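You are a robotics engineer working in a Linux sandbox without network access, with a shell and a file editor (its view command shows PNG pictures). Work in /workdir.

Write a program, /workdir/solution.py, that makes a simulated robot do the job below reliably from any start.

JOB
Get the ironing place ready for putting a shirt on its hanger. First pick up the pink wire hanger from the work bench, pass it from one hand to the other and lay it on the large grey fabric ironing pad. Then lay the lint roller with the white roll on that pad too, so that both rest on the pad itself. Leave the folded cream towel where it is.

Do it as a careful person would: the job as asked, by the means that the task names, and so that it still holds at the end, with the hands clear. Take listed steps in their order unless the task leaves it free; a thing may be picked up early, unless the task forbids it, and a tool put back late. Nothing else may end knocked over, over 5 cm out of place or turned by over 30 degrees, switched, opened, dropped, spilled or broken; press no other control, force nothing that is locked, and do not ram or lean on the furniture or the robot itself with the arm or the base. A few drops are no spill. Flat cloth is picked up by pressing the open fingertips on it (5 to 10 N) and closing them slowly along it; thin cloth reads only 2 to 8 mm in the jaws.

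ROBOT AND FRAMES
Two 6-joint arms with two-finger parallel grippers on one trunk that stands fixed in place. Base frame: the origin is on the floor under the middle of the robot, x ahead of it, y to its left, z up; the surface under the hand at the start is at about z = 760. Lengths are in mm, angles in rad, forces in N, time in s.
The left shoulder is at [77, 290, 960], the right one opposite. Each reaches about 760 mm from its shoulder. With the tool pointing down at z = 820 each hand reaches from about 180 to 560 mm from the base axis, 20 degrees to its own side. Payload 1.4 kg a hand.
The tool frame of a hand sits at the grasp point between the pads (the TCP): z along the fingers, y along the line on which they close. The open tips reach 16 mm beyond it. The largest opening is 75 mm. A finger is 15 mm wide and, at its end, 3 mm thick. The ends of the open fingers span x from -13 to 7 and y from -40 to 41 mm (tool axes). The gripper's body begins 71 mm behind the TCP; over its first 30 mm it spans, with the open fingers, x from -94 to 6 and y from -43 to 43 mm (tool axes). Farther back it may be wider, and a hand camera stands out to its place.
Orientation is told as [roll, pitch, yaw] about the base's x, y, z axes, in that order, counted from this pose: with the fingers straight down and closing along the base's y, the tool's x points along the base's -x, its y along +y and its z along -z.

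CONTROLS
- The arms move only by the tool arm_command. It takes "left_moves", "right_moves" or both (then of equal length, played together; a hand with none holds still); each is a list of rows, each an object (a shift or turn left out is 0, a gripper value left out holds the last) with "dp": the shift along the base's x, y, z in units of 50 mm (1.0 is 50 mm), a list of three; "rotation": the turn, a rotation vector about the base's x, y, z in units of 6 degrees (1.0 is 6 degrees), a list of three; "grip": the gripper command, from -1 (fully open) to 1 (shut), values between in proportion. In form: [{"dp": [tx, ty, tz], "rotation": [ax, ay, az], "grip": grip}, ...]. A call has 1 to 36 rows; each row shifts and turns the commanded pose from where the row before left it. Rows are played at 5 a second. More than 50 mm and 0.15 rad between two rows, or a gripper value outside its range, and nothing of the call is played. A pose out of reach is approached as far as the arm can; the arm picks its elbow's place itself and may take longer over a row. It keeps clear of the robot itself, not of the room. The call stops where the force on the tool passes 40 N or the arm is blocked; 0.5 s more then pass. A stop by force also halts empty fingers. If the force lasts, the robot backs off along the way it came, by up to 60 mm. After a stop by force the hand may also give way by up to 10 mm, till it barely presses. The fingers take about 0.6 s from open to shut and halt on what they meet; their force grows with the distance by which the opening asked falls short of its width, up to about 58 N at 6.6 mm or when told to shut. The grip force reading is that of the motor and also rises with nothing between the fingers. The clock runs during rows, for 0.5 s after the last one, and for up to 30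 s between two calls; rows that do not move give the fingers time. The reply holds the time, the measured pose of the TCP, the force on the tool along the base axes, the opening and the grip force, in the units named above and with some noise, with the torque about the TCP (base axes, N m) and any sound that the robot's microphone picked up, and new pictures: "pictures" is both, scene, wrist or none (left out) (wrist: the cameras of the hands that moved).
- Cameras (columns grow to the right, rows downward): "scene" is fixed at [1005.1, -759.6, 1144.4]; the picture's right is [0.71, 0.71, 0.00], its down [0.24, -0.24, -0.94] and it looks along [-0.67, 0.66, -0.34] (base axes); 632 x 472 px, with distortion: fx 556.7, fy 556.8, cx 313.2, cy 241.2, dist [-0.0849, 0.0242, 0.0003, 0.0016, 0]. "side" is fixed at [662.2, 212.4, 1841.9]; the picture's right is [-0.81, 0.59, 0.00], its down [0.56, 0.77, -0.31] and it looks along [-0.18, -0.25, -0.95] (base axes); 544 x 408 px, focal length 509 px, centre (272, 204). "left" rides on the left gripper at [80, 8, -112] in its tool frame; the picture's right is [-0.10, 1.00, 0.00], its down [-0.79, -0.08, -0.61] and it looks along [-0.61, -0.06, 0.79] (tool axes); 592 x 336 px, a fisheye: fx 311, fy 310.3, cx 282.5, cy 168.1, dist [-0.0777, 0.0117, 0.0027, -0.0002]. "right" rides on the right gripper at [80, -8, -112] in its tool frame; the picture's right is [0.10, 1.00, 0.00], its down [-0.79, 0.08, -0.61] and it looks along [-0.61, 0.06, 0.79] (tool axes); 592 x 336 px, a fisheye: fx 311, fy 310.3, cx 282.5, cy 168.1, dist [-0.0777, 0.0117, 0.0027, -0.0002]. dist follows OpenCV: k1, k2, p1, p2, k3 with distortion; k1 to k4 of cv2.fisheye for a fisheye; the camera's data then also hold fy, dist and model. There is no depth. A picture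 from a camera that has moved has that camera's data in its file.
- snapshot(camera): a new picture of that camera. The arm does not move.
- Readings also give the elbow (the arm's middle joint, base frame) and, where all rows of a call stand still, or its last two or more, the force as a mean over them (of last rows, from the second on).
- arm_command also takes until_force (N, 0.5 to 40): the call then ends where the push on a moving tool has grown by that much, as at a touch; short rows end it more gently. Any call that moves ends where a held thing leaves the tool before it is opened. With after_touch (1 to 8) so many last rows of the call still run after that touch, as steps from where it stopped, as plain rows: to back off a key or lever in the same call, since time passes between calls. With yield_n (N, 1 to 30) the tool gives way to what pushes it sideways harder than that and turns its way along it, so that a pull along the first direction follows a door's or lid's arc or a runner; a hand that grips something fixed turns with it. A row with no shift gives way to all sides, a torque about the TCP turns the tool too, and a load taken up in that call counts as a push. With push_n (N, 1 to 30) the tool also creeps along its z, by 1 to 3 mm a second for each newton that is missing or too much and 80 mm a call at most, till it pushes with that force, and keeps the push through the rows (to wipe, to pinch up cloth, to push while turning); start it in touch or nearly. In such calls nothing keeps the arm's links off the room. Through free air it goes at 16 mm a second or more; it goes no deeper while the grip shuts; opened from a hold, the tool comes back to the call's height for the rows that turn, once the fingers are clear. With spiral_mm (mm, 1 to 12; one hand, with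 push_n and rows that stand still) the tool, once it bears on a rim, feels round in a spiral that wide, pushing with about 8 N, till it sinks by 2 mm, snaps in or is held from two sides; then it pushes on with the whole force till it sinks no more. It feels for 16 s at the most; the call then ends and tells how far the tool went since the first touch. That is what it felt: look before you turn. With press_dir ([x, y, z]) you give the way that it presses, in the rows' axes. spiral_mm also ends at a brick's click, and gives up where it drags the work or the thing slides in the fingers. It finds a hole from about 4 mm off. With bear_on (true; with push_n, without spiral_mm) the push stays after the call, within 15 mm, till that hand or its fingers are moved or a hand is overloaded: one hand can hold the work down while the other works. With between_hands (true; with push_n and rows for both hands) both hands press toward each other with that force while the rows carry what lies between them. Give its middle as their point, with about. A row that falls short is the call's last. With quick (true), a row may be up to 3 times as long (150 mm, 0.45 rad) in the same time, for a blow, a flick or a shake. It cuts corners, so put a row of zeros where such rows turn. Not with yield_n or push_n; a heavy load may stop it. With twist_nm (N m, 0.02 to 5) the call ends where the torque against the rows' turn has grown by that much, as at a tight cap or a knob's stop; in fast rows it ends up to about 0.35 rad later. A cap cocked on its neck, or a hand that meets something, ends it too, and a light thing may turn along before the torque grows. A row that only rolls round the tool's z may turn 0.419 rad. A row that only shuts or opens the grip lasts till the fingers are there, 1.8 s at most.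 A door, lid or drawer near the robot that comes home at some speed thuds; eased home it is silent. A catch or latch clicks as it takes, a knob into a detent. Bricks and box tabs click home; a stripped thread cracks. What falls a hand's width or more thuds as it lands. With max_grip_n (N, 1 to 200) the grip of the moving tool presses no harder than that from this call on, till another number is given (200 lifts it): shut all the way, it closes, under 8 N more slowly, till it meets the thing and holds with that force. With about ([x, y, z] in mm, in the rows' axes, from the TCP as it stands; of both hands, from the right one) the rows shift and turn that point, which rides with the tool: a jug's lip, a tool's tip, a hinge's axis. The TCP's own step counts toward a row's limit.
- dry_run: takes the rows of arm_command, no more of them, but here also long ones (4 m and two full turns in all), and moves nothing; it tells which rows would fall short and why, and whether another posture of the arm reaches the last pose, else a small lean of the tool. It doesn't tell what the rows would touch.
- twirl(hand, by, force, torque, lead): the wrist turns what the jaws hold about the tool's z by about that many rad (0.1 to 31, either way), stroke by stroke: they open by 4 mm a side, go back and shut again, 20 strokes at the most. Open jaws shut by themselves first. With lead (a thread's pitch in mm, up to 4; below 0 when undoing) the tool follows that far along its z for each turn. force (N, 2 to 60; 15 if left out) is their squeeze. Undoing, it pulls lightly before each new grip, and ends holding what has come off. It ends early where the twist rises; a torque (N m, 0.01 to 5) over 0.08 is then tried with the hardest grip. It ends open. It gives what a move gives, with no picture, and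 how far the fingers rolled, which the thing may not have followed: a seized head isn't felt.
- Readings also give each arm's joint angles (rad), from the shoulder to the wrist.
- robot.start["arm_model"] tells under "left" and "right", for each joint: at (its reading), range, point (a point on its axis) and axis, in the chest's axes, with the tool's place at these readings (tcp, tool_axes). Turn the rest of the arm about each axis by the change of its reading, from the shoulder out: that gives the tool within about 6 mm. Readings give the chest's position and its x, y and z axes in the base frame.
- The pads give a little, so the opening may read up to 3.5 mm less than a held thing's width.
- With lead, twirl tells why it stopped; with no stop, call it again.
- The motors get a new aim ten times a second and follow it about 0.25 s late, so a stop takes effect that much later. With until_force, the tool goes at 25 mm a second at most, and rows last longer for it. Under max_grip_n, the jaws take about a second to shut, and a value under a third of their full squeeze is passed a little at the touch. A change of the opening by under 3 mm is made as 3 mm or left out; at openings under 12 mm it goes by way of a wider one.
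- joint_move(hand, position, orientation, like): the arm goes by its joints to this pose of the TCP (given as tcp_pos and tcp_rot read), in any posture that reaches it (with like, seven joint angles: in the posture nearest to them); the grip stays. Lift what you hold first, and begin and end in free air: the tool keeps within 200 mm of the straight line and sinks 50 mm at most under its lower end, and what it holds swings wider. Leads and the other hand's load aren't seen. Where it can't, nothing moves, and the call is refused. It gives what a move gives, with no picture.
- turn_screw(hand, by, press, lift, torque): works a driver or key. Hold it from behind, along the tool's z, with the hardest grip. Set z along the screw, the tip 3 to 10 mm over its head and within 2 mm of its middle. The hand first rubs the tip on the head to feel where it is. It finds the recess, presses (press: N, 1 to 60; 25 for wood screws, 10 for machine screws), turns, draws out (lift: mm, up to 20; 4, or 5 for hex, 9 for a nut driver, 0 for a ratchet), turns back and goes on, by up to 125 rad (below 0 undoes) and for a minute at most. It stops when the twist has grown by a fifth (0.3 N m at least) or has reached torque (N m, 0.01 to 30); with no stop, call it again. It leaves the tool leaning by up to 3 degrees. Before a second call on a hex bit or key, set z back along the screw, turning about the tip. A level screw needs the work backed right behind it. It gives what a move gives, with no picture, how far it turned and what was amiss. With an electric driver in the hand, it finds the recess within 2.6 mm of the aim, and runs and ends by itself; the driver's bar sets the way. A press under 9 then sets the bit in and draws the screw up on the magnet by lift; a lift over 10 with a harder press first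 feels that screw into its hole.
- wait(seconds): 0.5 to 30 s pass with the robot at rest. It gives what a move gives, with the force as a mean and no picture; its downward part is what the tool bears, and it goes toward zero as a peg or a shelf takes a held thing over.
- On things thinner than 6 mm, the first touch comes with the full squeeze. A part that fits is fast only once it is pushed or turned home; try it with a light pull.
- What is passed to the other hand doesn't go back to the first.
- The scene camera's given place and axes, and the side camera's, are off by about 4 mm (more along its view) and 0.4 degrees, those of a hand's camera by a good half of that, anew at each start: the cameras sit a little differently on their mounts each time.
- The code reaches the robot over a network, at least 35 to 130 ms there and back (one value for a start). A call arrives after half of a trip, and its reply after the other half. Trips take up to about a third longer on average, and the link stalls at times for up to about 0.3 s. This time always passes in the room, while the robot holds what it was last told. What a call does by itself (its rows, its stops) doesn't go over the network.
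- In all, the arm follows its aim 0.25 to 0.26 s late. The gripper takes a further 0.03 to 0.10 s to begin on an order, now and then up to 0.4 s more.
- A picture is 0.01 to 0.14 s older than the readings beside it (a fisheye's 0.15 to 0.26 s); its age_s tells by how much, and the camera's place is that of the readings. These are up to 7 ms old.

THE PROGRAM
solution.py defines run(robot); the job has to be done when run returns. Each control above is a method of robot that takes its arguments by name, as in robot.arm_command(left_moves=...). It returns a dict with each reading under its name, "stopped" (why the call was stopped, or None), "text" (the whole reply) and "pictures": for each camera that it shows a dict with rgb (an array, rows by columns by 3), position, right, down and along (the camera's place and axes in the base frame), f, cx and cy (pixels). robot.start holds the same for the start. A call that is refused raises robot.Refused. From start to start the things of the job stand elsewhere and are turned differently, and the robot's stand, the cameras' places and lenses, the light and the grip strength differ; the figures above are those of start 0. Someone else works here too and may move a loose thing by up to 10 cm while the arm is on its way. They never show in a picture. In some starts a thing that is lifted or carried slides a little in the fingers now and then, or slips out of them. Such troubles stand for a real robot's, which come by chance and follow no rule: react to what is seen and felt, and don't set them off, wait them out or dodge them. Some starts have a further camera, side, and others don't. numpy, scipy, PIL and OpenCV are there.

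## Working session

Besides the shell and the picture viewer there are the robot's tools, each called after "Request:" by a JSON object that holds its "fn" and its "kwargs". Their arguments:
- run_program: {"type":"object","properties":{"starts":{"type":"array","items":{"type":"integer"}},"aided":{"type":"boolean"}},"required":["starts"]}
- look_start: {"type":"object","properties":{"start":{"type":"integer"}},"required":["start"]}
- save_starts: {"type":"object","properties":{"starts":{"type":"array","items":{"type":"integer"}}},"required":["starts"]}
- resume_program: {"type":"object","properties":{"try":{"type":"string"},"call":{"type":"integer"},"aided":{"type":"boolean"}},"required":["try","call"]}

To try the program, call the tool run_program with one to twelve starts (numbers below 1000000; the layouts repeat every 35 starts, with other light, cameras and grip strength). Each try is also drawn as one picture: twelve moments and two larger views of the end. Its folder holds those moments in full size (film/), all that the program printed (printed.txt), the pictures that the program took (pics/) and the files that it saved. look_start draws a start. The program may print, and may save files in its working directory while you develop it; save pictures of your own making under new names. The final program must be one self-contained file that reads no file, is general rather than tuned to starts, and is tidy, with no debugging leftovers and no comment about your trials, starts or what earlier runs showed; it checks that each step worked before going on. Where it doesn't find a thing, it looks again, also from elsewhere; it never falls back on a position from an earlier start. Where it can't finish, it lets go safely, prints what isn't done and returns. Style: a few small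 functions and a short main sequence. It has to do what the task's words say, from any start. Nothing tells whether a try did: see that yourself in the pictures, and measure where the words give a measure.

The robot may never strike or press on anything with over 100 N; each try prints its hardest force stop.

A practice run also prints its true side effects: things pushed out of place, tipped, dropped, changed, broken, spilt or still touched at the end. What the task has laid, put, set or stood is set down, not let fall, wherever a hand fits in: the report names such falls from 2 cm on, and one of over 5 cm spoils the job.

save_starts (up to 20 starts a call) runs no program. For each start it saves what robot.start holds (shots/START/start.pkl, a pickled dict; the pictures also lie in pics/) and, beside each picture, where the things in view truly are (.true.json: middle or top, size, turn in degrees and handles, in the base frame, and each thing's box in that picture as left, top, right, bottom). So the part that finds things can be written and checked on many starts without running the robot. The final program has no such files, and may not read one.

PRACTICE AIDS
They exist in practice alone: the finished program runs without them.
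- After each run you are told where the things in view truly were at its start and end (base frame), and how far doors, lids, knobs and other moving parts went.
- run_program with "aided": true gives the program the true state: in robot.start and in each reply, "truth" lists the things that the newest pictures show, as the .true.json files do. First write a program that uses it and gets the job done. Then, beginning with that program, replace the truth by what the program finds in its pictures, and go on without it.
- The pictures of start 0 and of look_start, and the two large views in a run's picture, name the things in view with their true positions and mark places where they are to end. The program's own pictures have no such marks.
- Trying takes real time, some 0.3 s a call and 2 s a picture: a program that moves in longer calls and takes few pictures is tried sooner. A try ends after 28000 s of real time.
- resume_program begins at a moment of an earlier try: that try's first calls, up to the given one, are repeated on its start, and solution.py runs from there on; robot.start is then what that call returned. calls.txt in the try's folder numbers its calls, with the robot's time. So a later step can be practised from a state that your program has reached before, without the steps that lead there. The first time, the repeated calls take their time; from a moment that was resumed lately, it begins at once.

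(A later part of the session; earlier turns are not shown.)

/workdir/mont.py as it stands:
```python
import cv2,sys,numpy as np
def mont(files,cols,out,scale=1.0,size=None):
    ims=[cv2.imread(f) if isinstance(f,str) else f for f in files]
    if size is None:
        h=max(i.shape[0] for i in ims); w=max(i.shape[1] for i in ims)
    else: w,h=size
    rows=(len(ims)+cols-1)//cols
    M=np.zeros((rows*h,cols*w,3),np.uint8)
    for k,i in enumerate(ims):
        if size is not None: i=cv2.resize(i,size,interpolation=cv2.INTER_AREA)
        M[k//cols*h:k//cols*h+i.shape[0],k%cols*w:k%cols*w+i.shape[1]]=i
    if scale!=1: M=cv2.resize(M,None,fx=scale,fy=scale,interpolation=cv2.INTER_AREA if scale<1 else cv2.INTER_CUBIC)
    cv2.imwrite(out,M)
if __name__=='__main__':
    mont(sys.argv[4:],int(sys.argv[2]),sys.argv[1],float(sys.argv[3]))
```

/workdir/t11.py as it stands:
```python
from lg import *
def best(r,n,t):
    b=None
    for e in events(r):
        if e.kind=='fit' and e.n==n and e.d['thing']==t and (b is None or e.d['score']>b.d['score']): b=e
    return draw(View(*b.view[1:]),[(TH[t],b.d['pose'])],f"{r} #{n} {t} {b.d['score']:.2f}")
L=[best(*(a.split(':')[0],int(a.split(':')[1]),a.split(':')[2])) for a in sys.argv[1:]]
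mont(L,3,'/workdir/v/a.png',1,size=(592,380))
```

Request:
{"fn": "run_program", "kwargs": {"starts": [71,72,74,75,76,77,78,79], "aided": true}}

```text
start 71: the program ran to its end; ended at 150 s after 107 calls; force stops 0; side effects: none; picture: runs/015_start71/film.png
truly, at the start (base frame, mm): wire hanger middle [584.0, -150.0, 818.0], turned 90.0 degrees; ironing pad middle [470.0, 280.0, 767.0], turned 90.0 degrees; lint roller middle [299.0, -80.0, 786.0], turned 90.0 degrees; left bench drawer middle [412.0, 233.0, 632.0], slid to 0.0 (shut 0.0, open 330.0); folded hand towel middle [495.0, -141.0, 787.0], turned 90.0 degrees; bench light switch rocker middle [280.0, 545.0, 1243.0], turned to 7.0 degrees (shut -7.0, open 7.0); iron cord middle [587.0, 521.0, 916.0]; middle bench drawer middle [413.0, -220.0, 632.0], slid to 0.0 (shut 0.0, open 330.0); right bench drawer middle [413.0, -673.0, 632.0], slid to 0.0 (shut 0.0, open 330.0)
truly, at the end (base frame, mm): wire hanger middle [514.0, 323.0, 776.0], turned 123.0 degrees; ironing pad middle [470.0, 280.0, 767.0], turned 90.0 degrees; lint roller middle [401.0, 211.0, 800.0], turned 117.0 degrees; bench light switch rocker middle [280.0, 545.0, 1243.0], turned to 7.0 degrees (shut -7.0, open 7.0); left bench drawer middle [412.0, 233.0, 632.0], slid to 0.0 (shut 0.0, open 330.0); iron cord middle [587.0, 521.0, 916.0]
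truly, parts that move: left bench drawer slides from 0 (shut) to 330 (open) mm: 0 at the start, 0 to 0 on the way, 0 at the end; bench light switch rocker turns from -7 (shut) to 7 (open) degrees: 7 at the start, 7 to 7 on the way, 7 at the end; middle bench drawer slides from 0 (shut) to 330 (open) mm: 0 at the start, 0 to 0 on the way, 0 at the end; right bench drawer slides from 0 (shut) to 330 (open) mm: 0 at the start, 0 to 0 on the way, 0 at the end; door handle turns from 0 (shut) to 40 (open) degrees: -0 at the start, -0 to -0 on the way, -0 at the end
SCEN [('hanger', 'left', 'set_down/move', 0.5), ('roller', None, 'set_down/move', 0.7)]
Setback: the hanger slipped out of the left hand.
Setback: the roller slipped out of the left hand.
Done.

start 72: the program ran to its end; ended at 149 s after 103 calls; force stops 0; side effects: none; picture: runs/015_start72/film.png
truly, at the start (base frame, mm): wire hanger middle [534.0, -150.0, 818.0], turned 90.0 degrees; ironing pad middle [420.0, 280.0, 767.0], turned 90.0 degrees; lint roller middle [269.0, -117.0, 786.0], turned -97.0 degrees; folded hand towel middle [445.0, -141.0, 787.0], turned 90.0 degrees; left bench drawer middle [362.0, 233.0, 632.0], slid to 0.0 (shut 0.0, open 330.0); middle bench drawer middle [363.0, -220.0, 632.0], slid to 0.0 (shut 0.0, open 330.0); iron cord middle [537.0, 521.0, 916.0]; right bench drawer middle [363.0, -673.0, 632.0], slid to 0.0 (shut 0.0, open 330.0)
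truly, at the end (base frame, mm): wire hanger middle [464.0, 325.0, 776.0], turned 123.0 degrees; ironing pad middle [420.0, 280.0, 767.0], turned 90.0 degrees; lint roller middle [344.0, 223.0, 800.0], turned -64.0 degrees; bench light switch rocker middle [230.0, 545.0, 1243.0], turned to 7.0 degrees (shut -7.0, open 7.0); left bench drawer middle [362.0, 233.0, 632.0], slid to 0.0 (shut 0.0, open 330.0); iron cord middle [537.0, 521.0, 916.0]; right bench drawer middle [363.0, -673.0, 632.0], slid to 0.0 (shut 0.0, open 330.0); folded hand towel middle [445.0, -141.0, 787.0], turned 90.0 degrees
truly, parts that move: left bench drawer slides from 0 (shut) to 330 (open) mm: 0 at the start, 0 to 0 on the way, 0 at the end; middle bench drawer slides from 0 (shut) to 330 (open) mm: 0 at the start, 0 to 0 on the way, 0 at the end; right bench drawer slides from 0 (shut) to 330 (open) mm: 0 at the start, 0 to 0 on the way, 0 at the end; bench light switch rocker turns from -7 (shut) to 7 (open) degrees: 7 at the start, 7 to 7 on the way, 7 at the end
SCEN [('hanger', 'right', 'pick_up/move', 0.9), ('roller', None, 'set_down/move', 0.7)]
Setback: the hanger slipped out of the right hand.
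Setback: the roller slipped out of the left hand.
Done.

start 74: the program ran to its end; ended at 152 s after 105 calls; force stops 0; side effects: lint roller was dropped, not set down; lint roller was let fall 9 cm into its place; picture: runs/015_start74/film.png
truly, at the start (base frame, mm): wire hanger middle [534.0, -150.0, 818.0], turned 90.0 degrees; ironing pad middle [420.0, 280.0, 767.0], turned 90.0 degrees; lint roller middle [277.0, -58.0, 786.0], turned -81.0 degrees; folded hand towel middle [445.0, -141.0, 787.0], turned 90.0 degrees; iron cord middle [537.0, 521.0, 916.0]
truly, at the end (base frame, mm): wire hanger middle [459.0, 326.0, 776.0], turned 123.0 degrees; ironing pad middle [420.0, 280.0, 767.0], turned 90.0 degrees; lint roller middle [336.0, 222.0, 800.0], turned -61.0 degrees; bench light switch rocker middle [230.0, 545.0, 1243.0], turned to 7.0 degrees (shut -7.0, open 7.0); left bench drawer middle [362.0, 233.0, 632.0], slid to 0.0 (shut 0.0, open 330.0); iron cord middle [537.0, 521.0, 916.0]; right bench drawer middle [363.0, -673.0, 632.0], slid to 0.0 (shut 0.0, open 330.0); folded hand towel middle [445.0, -141.0, 787.0], turned 90.0 degrees
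truly, parts that move: bench light switch rocker turns from -7 (shut) to 7 (open) degrees: 7 at the start, 7 to 7 on the way, 7 at the end; left bench drawer slides from 0 (shut) to 330 (open) mm: 0 at the start, 0 to 0 on the way, 0 at the end; right bench drawer slides from 0 (shut) to 330 (open) mm: 0 at the start, 0 to 0 on the way, 0 at the end
SCEN [('hanger', 'left', 'set_down/move', 0.1), ('roller', None, 'set_down/move', 1.0)]
Setback: the hanger slipped out of the left hand.
Setback: the roller slipped out of the left hand.
Done.

start 75: the program ran to its end; ended at 156 s after 109 calls; force stops 0; side effects: lint roller was dropped, not set down; lint roller was let fall 7 cm into its place; picture: runs/015_start75/film.png
truly, at the start (base frame, mm): wire hanger middle [484.0, -200.0, 818.0], turned 90.0 degrees; ironing pad middle [370.0, 230.0, 767.0], turned 90.0 degrees; lint roller middle [221.0, -182.0, 786.0], turned 80.0 degrees; iron cord middle [487.0, 471.0, 916.0]; folded hand towel middle [395.0, -191.0, 787.0], turned 90.0 degrees; bench light switch rocker middle [180.0, 495.0, 1243.0], turned to 7.0 degrees (shut -7.0, open 7.0)
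truly, at the end (base frame, mm): wire hanger middle [415.0, 272.0, 776.0], turned 124.0 degrees; ironing pad middle [370.0, 230.0, 767.0], turned 90.0 degrees; lint roller middle [303.0, 157.0, 800.0], turned 118.0 degrees; iron cord middle [487.0, 471.0, 916.0]; bench light switch rocker middle [180.0, 495.0, 1243.0], turned to 7.0 degrees (shut -7.0, open 7.0); folded hand towel middle [395.0, -191.0, 787.0], turned 90.0 degrees; iron plug middle [430.0, 498.0, 1300.0], turned 0.0 degrees
truly, parts that move: bench light switch rocker turns from -7 (shut) to 7 (open) degrees: 7 at the start, 7 to 7 on the way, 7 at the end; right bench drawer slides from 0 (shut) to 330 (open) mm: 0 at the start, 0 to 0 on the way, 0 at the end
SCEN [('hanger', 'left', 'set_down/move', 0.5), ('roller', None, 'set_down/move', 1.0)]
Setback: the hanger slipped out of the left hand.
Setback: the roller slipped out of the left hand.
Done.

start 76: the program ran to its end; ended at 275 s after 269 calls; force stops 0; side effects: none; picture: runs/015_start76/film.png
truly, at the start (base frame, mm): wire hanger middle [634.0, -200.0, 818.0], turned 90.0 degrees; ironing pad middle [520.0, 230.0, 767.0], turned 90.0 degrees; lint roller middle [392.0, -125.0, 786.0], turned -94.0 degrees; left bench drawer middle [462.0, 183.0, 632.0], slid to 0.0 (shut 0.0, open 330.0); folded hand towel middle [545.0, -191.0, 787.0], turned 90.0 degrees; middle bench drawer middle [462.0, -270.0, 632.0], slid to 0.0 (shut 0.0, open 330.0)
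truly, at the end (base frame, mm): wire hanger middle [569.0, 270.0, 776.0], turned 123.0 degrees; ironing pad middle [520.0, 230.0, 767.0], turned 90.0 degrees; lint roller middle [455.0, 179.0, 800.0], turned -65.0 degrees; bench light switch rocker middle [330.0, 495.0, 1243.0], turned to 7.0 degrees (shut -7.0, open 7.0); door handle middle [-57.0, 532.0, 1000.0], turned to -0.0 degrees (shut 0.0, open 40.0); left bench drawer middle [462.0, 183.0, 632.0], slid to 0.0 (shut 0.0, open 330.0)
truly, parts that move: left bench drawer slides from 0 (shut) to 330 (open) mm: 0 at the start, 0 to 0 on the way, 0 at the end; middle bench drawer slides from 0 (shut) to 330 (open) mm: 0 at the start, 0 to 0 on the way, 0 at the end; bench light switch rocker turns from -7 (shut) to 7 (open) degrees: 7 at the start, 7 to 7 on the way, 7 at the end; door handle turns from 0 (shut) to 40 (open) degrees: -0 at the start, -0 to -0 on the way, -0 at the end; right bench drawer slides from 0 (shut) to 330 (open) mm: 0 at the start, 0 to 0 on the way, 0 at the end
SCEN [('hanger', 'left', 'set_down/move', 0.95), ('roller', None, 'set_down/move', 0.3)]
Setback: the hanger slipped out of the left hand.
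Setback: the roller slipped out of the right hand.
Setback: the roller slipped out of the right hand.
Setback: the roller slipped out of the right hand.
Setback: the roller slipped out of the right hand.
Done.

start 77: the program ran to its end; ended at 177 s after 115 calls; force stops 0; side effects: none; picture: runs/015_start77/film.png
truly, at the start (base frame, mm): wire hanger middle [534.0, -250.0, 818.0], turned 90.0 degrees; ironing pad middle [420.0, 180.0, 767.0], turned 90.0 degrees; lint roller middle [272.0, -168.0, 786.0], turned -87.0 degrees; folded hand towel middle [445.0, -241.0, 787.0], turned 90.0 degrees; left bench drawer middle [362.0, 133.0, 632.0], slid to 0.0 (shut 0.0, open 330.0); middle bench drawer middle [363.0, -320.0, 632.0], slid to 0.0 (shut 0.0, open 330.0); bench light switch rocker middle [230.0, 445.0, 1243.0], turned to 7.0 degrees (shut -7.0, open 7.0)
truly, at the end (base frame, mm): wire hanger middle [465.0, 227.0, 776.0], turned 123.0 degrees; ironing pad middle [420.0, 180.0, 767.0], turned 90.0 degrees; lint roller middle [341.0, 138.0, 800.0], turned -63.0 degrees; bench light switch rocker middle [230.0, 445.0, 1243.0], turned to 7.0 degrees (shut -7.0, open 7.0); iron cord middle [537.0, 421.0, 916.0]; folded hand towel middle [445.0, -241.0, 787.0], turned 90.0 degrees; left bench drawer middle [362.0, 133.0, 632.0], slid to 0.0 (shut 0.0, open 330.0); middle bench drawer middle [363.0, -320.0, 632.0], slid to 0.0 (shut 0.0, open 330.0); iron plug middle [480.0, 448.0, 1300.0], turned 0.0 degrees; door handle middle [-157.0, 482.0, 1000.0], turned to -0.0 degrees (shut 0.0, open 40.0)
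truly, parts that move: left bench drawer slides from 0 (shut) to 330 (open) mm: 0 at the start, 0 to 0 on the way, 0 at the end; middle bench drawer slides from 0 (shut) to 330 (open) mm: 0 at the start, 0 to 0 on the way, 0 at the end; bench light switch rocker turns from -7 (shut) to 7 (open) degrees: 7 at the start, 7 to 7 on the way, 7 at the end; door handle turns from 0 (shut) to 40 (open) degrees: -0 at the start, -0 to -0 on the way, -0 at the end; right bench drawer slides from 0 (shut) to 330 (open) mm: 0 at the start, 0 to 0 on the way, 0 at the end
SCEN [('hanger', 'left', 'set_down/move', 0.1), ('roller', None, 'set_down/move', 0.7)]
Setback: the hanger slipped out of the left hand.
Setback: the roller slipped out of the left hand.
Done.

start 78: the program ran to its end; ended at 141 s after 103 calls; force stops 0; side effects: lint roller was dropped, not set down; lint roller was let fall 7 cm into its place; picture: runs/015_start78/film.png
truly, at the start (base frame, mm): wire hanger middle [534.0, -200.0, 818.0], turned 90.0 degrees; ironing pad middle [420.0, 230.0, 767.0], turned 90.0 degrees; lint roller middle [266.0, -83.0, 786.0], turned 85.0 degrees; left bench drawer middle [362.0, 183.0, 632.0], slid to 0.0 (shut 0.0, open 330.0); folded hand towel middle [445.0, -191.0, 787.0], turned 90.0 degrees; iron cord middle [537.0, 471.0, 916.0]; middle bench drawer middle [362.0, -270.0, 632.0], slid to 0.0 (shut 0.0, open 330.0)
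truly, at the end (base frame, mm): wire hanger middle [460.0, 278.0, 776.0], turned 123.0 degrees; ironing pad middle [420.0, 230.0, 767.0], turned 90.0 degrees; lint roller middle [346.0, 162.0, 800.0], turned 117.0 degrees; bench light switch rocker middle [230.0, 495.0, 1243.0], turned to 7.0 degrees (shut -7.0, open 7.0); iron cord middle [537.0, 471.0, 916.0]; left bench drawer middle [362.0, 183.0, 632.0], slid to 0.0 (shut 0.0, open 330.0); folded hand towel middle [445.0, -191.0, 787.0], turned 90.0 degrees; middle bench drawer middle [362.0, -270.0, 632.0], slid to 0.0 (shut 0.0, open 330.0)
truly, parts that move: left bench drawer slides from 0 (shut) to 330 (open) mm: 0 at the start, 0 to 0 on the way, 0 at the end; middle bench drawer slides from 0 (shut) to 330 (open) mm: 0 at the start, 0 to 0 on the way, 0 at the end; right bench drawer slides from 0 (shut) to 330 (open) mm: 0 at the start, 0 to 0 on the way, 0 at the end; bench light switch rocker turns from -7 (shut) to 7 (open) degrees: 7 at the start, 7 to 7 on the way, 7 at the end
SCEN [('hanger', 'right', 'pick_up/move', 0.9), ('roller', None, 'set_down/move', 1.0)]
Setback: the hanger slipped out of the right hand.
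Setback: the roller slipped out of the left hand.
Done.

start 79: the program ran to its end; ended at 168 s after 118 calls; force stops 0; side effects: none; picture: runs/015_start79/film.png
truly, at the start (base frame, mm): wire hanger middle [534.0, -250.0, 818.0], turned 90.0 degrees; ironing pad middle [420.0, 180.0, 767.0], turned 90.0 degrees; lint roller middle [266.0, -254.0, 786.0], turned 78.0 degrees; folded hand towel middle [445.0, -241.0, 787.0], turned 90.0 degrees; middle bench drawer middle [362.0, -320.0, 632.0], slid to 0.0 (shut 0.0, open 330.0); bench light switch rocker middle [230.0, 445.0, 1243.0], turned to 7.0 degrees (shut -7.0, open 7.0); left bench drawer middle [362.0, 133.0, 632.0], slid to 0.0 (shut 0.0, open 330.0); iron cord middle [537.0, 421.0, 916.0]
truly, at the end (base frame, mm): wire hanger middle [468.0, 225.0, 776.0], turned 123.0 degrees; ironing pad middle [420.0, 180.0, 767.0], turned 90.0 degrees; lint roller middle [364.0, 112.0, 800.0], turned 117.0 degrees; bench light switch rocker middle [230.0, 445.0, 1243.0], turned to 7.0 degrees (shut -7.0, open 7.0); iron cord middle [537.0, 421.0, 916.0]; folded hand towel middle [448.0, -243.0, 787.0], turned 89.0 degrees; left bench drawer middle [362.0, 133.0, 632.0], slid to 0.0 (shut 0.0, open 330.0); middle bench drawer middle [362.0, -320.0, 632.0], slid to 0.0 (shut 0.0, open 330.0); iron plug middle [480.0, 448.0, 1300.0], turned 0.0 degrees; door handle middle [-157.0, 482.0, 1000.0], turned to -0.0 degrees (shut 0.0, open 40.0)
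truly, parts that move: middle bench drawer slides from 0 (shut) to 330 (open) mm: 0 at the start, 0 to 0 on the way, 0 at the end; bench light switch rocker turns from -7 (shut) to 7 (open) degrees: 7 at the start, 7 to 7 on the way, 7 at the end; left bench drawer slides from 0 (shut) to 330 (open) mm: 0 at the start, 0 to 0 on the way, 0 at the end; door handle turns from 0 (shut) to 40 (open) degrees: -0 at the start, -0 to -0 on the way, -0 at the end
SCEN [('hanger', 'right', 'pass_hanger/move', 1.0), ('roller', None, 'set_down/move', 0.3)]
Setback: the hanger slipped out of the right hand.
Setback: the roller slipped out of the right hand.
Done.
```

```bash
cd /workdir && python3 sm.py 015 | cut -c1-900; python3 lg.py s 015_start76 95 270 | grep -v dry | grep -E "GRIP|>>|shut|pick_up/move|check_hold|close_in|set_down" | cut -c1-175 | grep -v "close_in/move" | head -60
```

```text
015_start71  4:R(-155,o32,l15,r0) w3.6 20:L(30,o32,l15,r0) w3.6 33:>>Setback: the hanger slipped out of the left hand. 36:L(30,o32,l15,r0) w3.6 62:L(-40,o72,l15,r0) w50.8 74:>>Setback: the roller slipped out of the left hand. 79:L(-40,o72,l15,r0) 82:L(-70,o72,l15,r0) w50.8 dry16 tilt [] | LOW 76:rol@side 0.63/1.00 81:rol@left 0.72/0.92
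015_start72  4:R(-155,o32,l15,r0) w3.5 15:>>Setback: the hanger slipped out of the right hand. 19:R(-155,o32,l15,r0) w3.5 35:L(30,o32,l15,r0) w3.5 60:L(-40,o72,l22,r0) w50.7 74:>>Setback: the roller slipped out of the left hand. 80:L(-40,o72,l15,r0) w50.7 dry15 tilt [] | LOW 75:han@left 0.36/0.11 77:rol@side 0.64/1.00
015_start74  4:R(-155,o32,l15,r0) w3.5 20:L(30,o32,l15,r0) w3.8 34:>>Setback: the hanger slipped out of the left hand. 37:L(30,o32,l15,r0) w3.5 63:L(-40,o72,l15,r0) w51.0 76:>>Setback: the roller slipped out of the left hand. 81:L(-40,o72,l15,r0) w51.0 dry15 tilt [] | LOW 78:rol@side 0.63/1.00
015_start75  6:R(-155,o32,l8,r0) w3.5 23:L(30,o32,l15,r0) w3.5 36:>>Setback: the hanger slipped out of the left hand. 40:L(30,o32,l15,r0) w3.5 66:L(-70,o72,l15,r20) w51.1 81:>>Setback: the roller slipped out of the left hand. 86:L(-40,o72,l15,r0) w50.7 dry15 tilt [] | LOW 1:pad@side 0.25/0.84 3:han@side 0.58/0.36 37:han@side 0.58/0.36 63:rol@side 0.40/1.00 83:rol@side 0.39/1.00 100:rol@left 0.67/0.73
015_start76  4:R(-155,o32,l8,r-20) w3.5 21:L(30,o32,l15,r0) w3.5 34:>>Setback: the hanger slipped out of the left hand. 38:L(30,o32,l15,r0) w3.2 67:R(-40,o72,l15,r-30) w49.9 79:STOP[pick_up:stopped in row 6 (right hand): the held thing left the tool;] 79:>>Setback: the roller slipped out of the right hand. 85:R(-70,o72,l15,r-20) w50.5 98:>>Setback: the roller slipped out of the right hand. 131:R(-40,o72,l15,r-30) w49.0 141:STOP[pick_up:stopped in row 6 (right hand): the held thing left the tool;] 141:>>Setback: the roller slipped out of the right hand. 179:R(-70,o72,l15,r-20) w46.4 192:STOP[pick_up:stopped in row 5 (right hand): the held thing left the tool;] 192:>>Setback: the roller slipped out of the right hand. 244:R(-40,o72,l15,r-30) w47.8 dry102 tilt [] | LOW 97:rol@right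 0.61/0.71 136:rol@right 0.70/0.93 255:rol@right 0.30/0.72 259:han@right 0.33/0.10 267:han@right 0.66/0.49
015_start77  4:R(-155,o32,l8,r0) w3.4 20:L(30,o32,l15,r0) w3.5 33:>>Setback: the hanger slipped out of the left hand. 37:L(30,o32,l15,r0) w3.5 68:L(-40,o72,l30,r0) w50.8 81:>>Setback: the roller slipped out of the left hand. 89:R(-40,o72,l15,r-10) w51.0 dry20 tilt [] | LOW 34:han@side 0.60/1.00 73:rol@left 0.71/0.74 82:han@left 0.57/0.17 84:rol@side 0.62/1.00 85:rol@scene 0.71/1.00
015_start78  4:R(-155,o32,l15,r0) w3.5 15:>>Setback: the hanger slipped out of the right hand. 19:R(-155,o32,l15,r0) w3.5 35:L(30,o32,l15,r0) w3.5 60:L(-40,o72,l15,r0) w51.0 74:>>Setback: the roller slipped out of the left hand. 79:L(-40,o72,l15,r0) w51.0 dry15 tilt [] | LOW 76:rol@side 0.65/1.00
015_start79  4:R(-155,o32,l8,r0) w3.4 21:>>Setback: the hanger slipped out of the right hand. 26:R(-155,o32,l15,r0) w3.9 43:L(30,o32,l15,r0) w3.4 72:R(-40,o72,l15,r-20) w50.7 86:>>Setback: the roller slipped out of the right hand. 94:L(-40,o72,l15,r0) w51.0 dry17 tilt [] | LOW 23:han@side 0.68/1.00 85:rol@right 0.67/0.55 88:rol@side 0.71/1.00 89:rol@scene 0.60/1.00
95 130s pick_up/take/shut/send r n4 [398 -238 800|-20 -14 90] F[-2 -2 0] w50.5 
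96 132s pick_up/move/send r n6 [394 -239 870|-18 -13 89] F[0 0 -4] w50.5 
98 136s set_down/move/send r n11 [421 -145 887|-21 -13 99] F[-4 -2 -1] w0.0 
98   >> Setback: the roller slipped out of the right hand.
131   GRIP hand=right along=-40 opening=72 short=14 lean=15 roll=-30
133   close_in right roller r45 0.74/0.90 [418 -125 800 h0] d[4 -1 13 -3 0 -4] [415 -119 786 y-87 t54]
136   close_in right roller r45 0.70/0.93 [416 -121 797 h1] d[-2 4 -3 1 0 1] [415 -119 786 y-87 t54]
140 162s pick_up/take/shut/send r n4 [413 -164 811|-31 -13 99] F[-1 -1 1] w49.0 
141 164s pick_up/move/send r n6 [413 -164 886|-31 -13 99] F[0 0 0] w0.0 stopped in row 6 (right hand): the held thing left the tool; the comma
141   >> Setback: the roller slipped out of the right hand.
179   GRIP hand=right along=-70 opening=72 short=9 lean=15 roll=-20
181   close_in right roller r45 0.80/1.00 [433 -159 798 h-1] d[6 -3 13 -3 0 -2] [428 -149 786 y-89 t126]
185   close_in right roller r45 0.78/1.00 [432 -152 794 h0] d[-1 6 -3 1 0 1] [428 -149 786 y-89 t126]
191 199s pick_up/take/shut/send r n4 [424 -229 814|-21 -14 95] F[-2 -1 3] w46.4 
192 201s pick_up/move/send r n6 [419 -231 881|-20 -14 95] F[1 0 1] w0.0 stopped in row 5 (right hand): the held thing left the tool; the comma
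192   >> Setback: the roller slipped out of the right hand.
244   GRIP hand=right along=-40 opening=72 short=14 lean=15 roll=-30
246   close_in right roller r45 0.84/0.87 [428 -183 798 h1] d[2 -3 11 -3 0 -3] [427 -176 786 y-87 t144]
249   close_in right roller r45 0.80/0.93 [428 -180 797 h1] d[0 4 -1 0 0 0] [427 -176 786 y-87 t144]
253 239s pick_up/take/shut/send r n4 [423 -223 812|-31 -13 98] F[-2 -1 2] w47.8 
254 241s pick_up/move/send r n6 [418 -224 880|-29 -13 98] F[0 -1 -3] w46.1 
256 245s set_down/move/send r n15 [460 87 906|-35 -13 121] F[-3 -5 -2] w45.8 
257   set_down right roller r0 0.79/0.74 [468 135 875 h10] d[18 5 -17 -13 -5 -12] [468 128 859 y-78 t138]
257   set_down right hanger r45 0.97/0.43 [497 232 791 h32] d[-2 51 3 3 1 4] [569 270 776 y123 t90]
258 249s set_down/move/send r n7 [453 122 897|-37 -29 137] F[-1 0 -1] w45.5 
259   set_down right roller r0 0.82/0.75 [446 177 875 h24] d[2 0 -4 -4 -2 -2] [444 173 861 y-65 t138]
259   set_down right hanger r45 0.33/0.10 [495 243 786 h29] d[-2 12 -5 0 -1 -3] [569 270 776 y123 t90]
259   set_down right hanger r140 0.32/0.11 [488 242 788 h26] d[-9 10 -3 0 -2 -6] [569 270 776 y123 t90]
259   set_down right hanger r560 0.30/0.55 [560 446 790 h-62]  [569 270 776 y123 t90]
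260 255s set_down/move/send r n4 [460 125 859|-42 -33 142] F[0 1 1] w45.2 
261 257s set_down/move/send r n3 [459 124 854|-42 -33 142] F[0 0 1] w45.2 
262 260s set_down/creep_down/send r n12 [462 128 833|-44 -33 143] F[0 0 2] w45.2 
263 261s set_down/creep_down/send r n5 [464 131 830|-45 -33 144] F[-2 -2 4] w44.9 
264 263s set_down/open/send r n3 [464 131 831|-45 -33 144] F[0 1 0] w71.9 
265 265s set_down/withdraw/move/send r n8 [447 10 900|-43 -33 143] F[3 2 0] w71.9 
266 266s set_down/withdraw/move/send r n3 [445 10 916|-44 -33 144] F[0 0 -1] w71.9 
269   >> Done.
```

```bash
cd /workdir && python3 lg.py s 015_start76 60 95 | grep -v dry | cut -c1-175 | head -50; python3 t11.py 015_start76:136:roller 015_start76:185:roller 015_start76:255:roller 015_start76:257:roller 015_start76:259:roller 015_start76:267:roller
```

```text
60 86s set_down/open/send l n3 [476 233 791|0 -14 -61] F[0 -1 7] w31.9 
61 88s set_down/withdraw/move/send l n8 [460 262 900|0 -14 -62] F[-1 -1 -2] w32.2 
62 89s set_down/withdraw/move/send l n3 [462 263 920|0 -14 -62] F[0 0 -2] w32.2 
63   find left hanger r45 0.99/0.62 [504 209 779 h29] d[8 0 4 0 1 0] [569 270 776 y123 t90]
63   find left pad r45 0.99/0.52 [532 219 778 h-5] d[2 3 3 0 0 0] [520 230 767 y90 t0]
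64   find left hanger r45 0.99/0.62 [504 209 779 h29] d[0 0 0 0 0 0] [569 270 776 y123 t90]
64   find left pad r45 0.99/0.52 [532 219 778 h-5] d[0 0 0 0 0 0] [520 230 767 y90 t0]
65   find side roller r560 0.93/1.00 [394 -124 800 h-4]  [392 -125 786 y-94 t0]
66 94s pick_up/take/choose_grip/choose_grip/open/send r n3 [241 -466 995|-1 0 44] F[0 0 1] w72.5 
67   GRIP hand=right along=-40 opening=72 short=14 lean=15 roll=-30
68 96s pick_up/take/park/withdraw/move/send l n4 [458 272 959|0 -14 -62] F[1 -1 -2] w32.2 
69 99s pick_up/take/park/move/send l n12 [232 281 1000|1 -1 -90] F[2 0 2] w32.2 
70 102s pick_up/take/close_in/move/send r n15 [336 -192 900|-31 -13 94] F[0 -1 2] w72.5 
71   close_in right roller r45 0.98/0.74 [393 -129 802 h-5] d[-1 -4 2 0 0 -1] [392 -125 786 y-94 t0]
73 105s pick_up/take/close_in/move/send r n5 [361 -179 845|-30 -13 93] F[-1 0 1] w72.5 
74   close_in right roller r45 0.87/0.87 [392 -130 800 h-5] d[-1 -2 -2 0 0 0] [392 -125 786 y-94 t0]
76 107s pick_up/take/straddle/move/send r n3 [368 -179 837|-31 -13 93] F[0 0 2] w72.5 
77 110s pick_up/take/straddle/send r n6 [378 -174 808|-30 -13 92] F[-3 -1 1] w72.5 
78 111s pick_up/take/shut/send r n4 [378 -174 808|-31 -13 92] F[-2 0 1] w49.9 
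79 113s pick_up/move/send r n6 [379 -174 883|-30 -12 92] F[-1 0 -2] w0.0 stopped in row 6 (right hand): the held thing left the tool; the comma
79   >> Setback: the roller slipped out of the right hand.
80   find left hanger r45 0.99/0.85 [498 181 788 h29] d[-6 -28 9 -1 1 0] [569 270 776 y123 t90]
80   find left pad r45 0.99/0.59 [529 186 784 h-5] d[-3 -33 6 -1 1 0] [520 230 767 y90 t0]
81   find side roller r45 0.94/1.00 [408 -170 787 h-4] d[15 -40 1 0 0 1] [408 -165 786 y-94 t54]
82 116s pick_up/take/choose_grip/choose_grip/open/send l n3 [232 281 1000|1 -1 -90] F[0 1 0] w72.2 
84 118s pick_up/take/choose_grip/choose_grip/open/send r n3 [379 -174 882|-30 -13 92] F[-1 0 1] w71.6 
85   GRIP hand=right along=-70 opening=72 short=9 lean=15 roll=-20
86 120s pick_up/take/close_in/move/send r n6 [361 -266 882|-20 -14 91] F[0 0 -2] w71.6 
87   close_in right roller r45 0.74/1.00 [413 -172 796 h-6] d[6 -2 9 -2 0 -2] [408 -165 786 y-94 t54]
89 123s pick_up/take/close_in/move/send r n4 [388 -253 847|-21 -14 90] F[-6 -2 0] w71.6 
90   close_in right roller r45 0.72/1.00 [412 -166 792 h-5] d[-2 6 -4 1 0 1] [408 -165 786 y-94 t54]
92 125s pick_up/take/straddle/move/send r n3 [394 -243 832|-21 -15 90] F[-1 -1 1] w71.6 
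93 126s pick_up/take/straddle/move/send r n3 [393 -244 829|-21 -14 89] F[-2 0 1] w71.6 
94 128s pick_up/take/straddle/send r n6 [397 -238 799|-20 -14 90] F[-4 -2 1] w71.6 
95 130s pick_up/take/shut/send r n4 [398 -238 800|-20 -14 90] F[-2 -2 0] w50.5 
```

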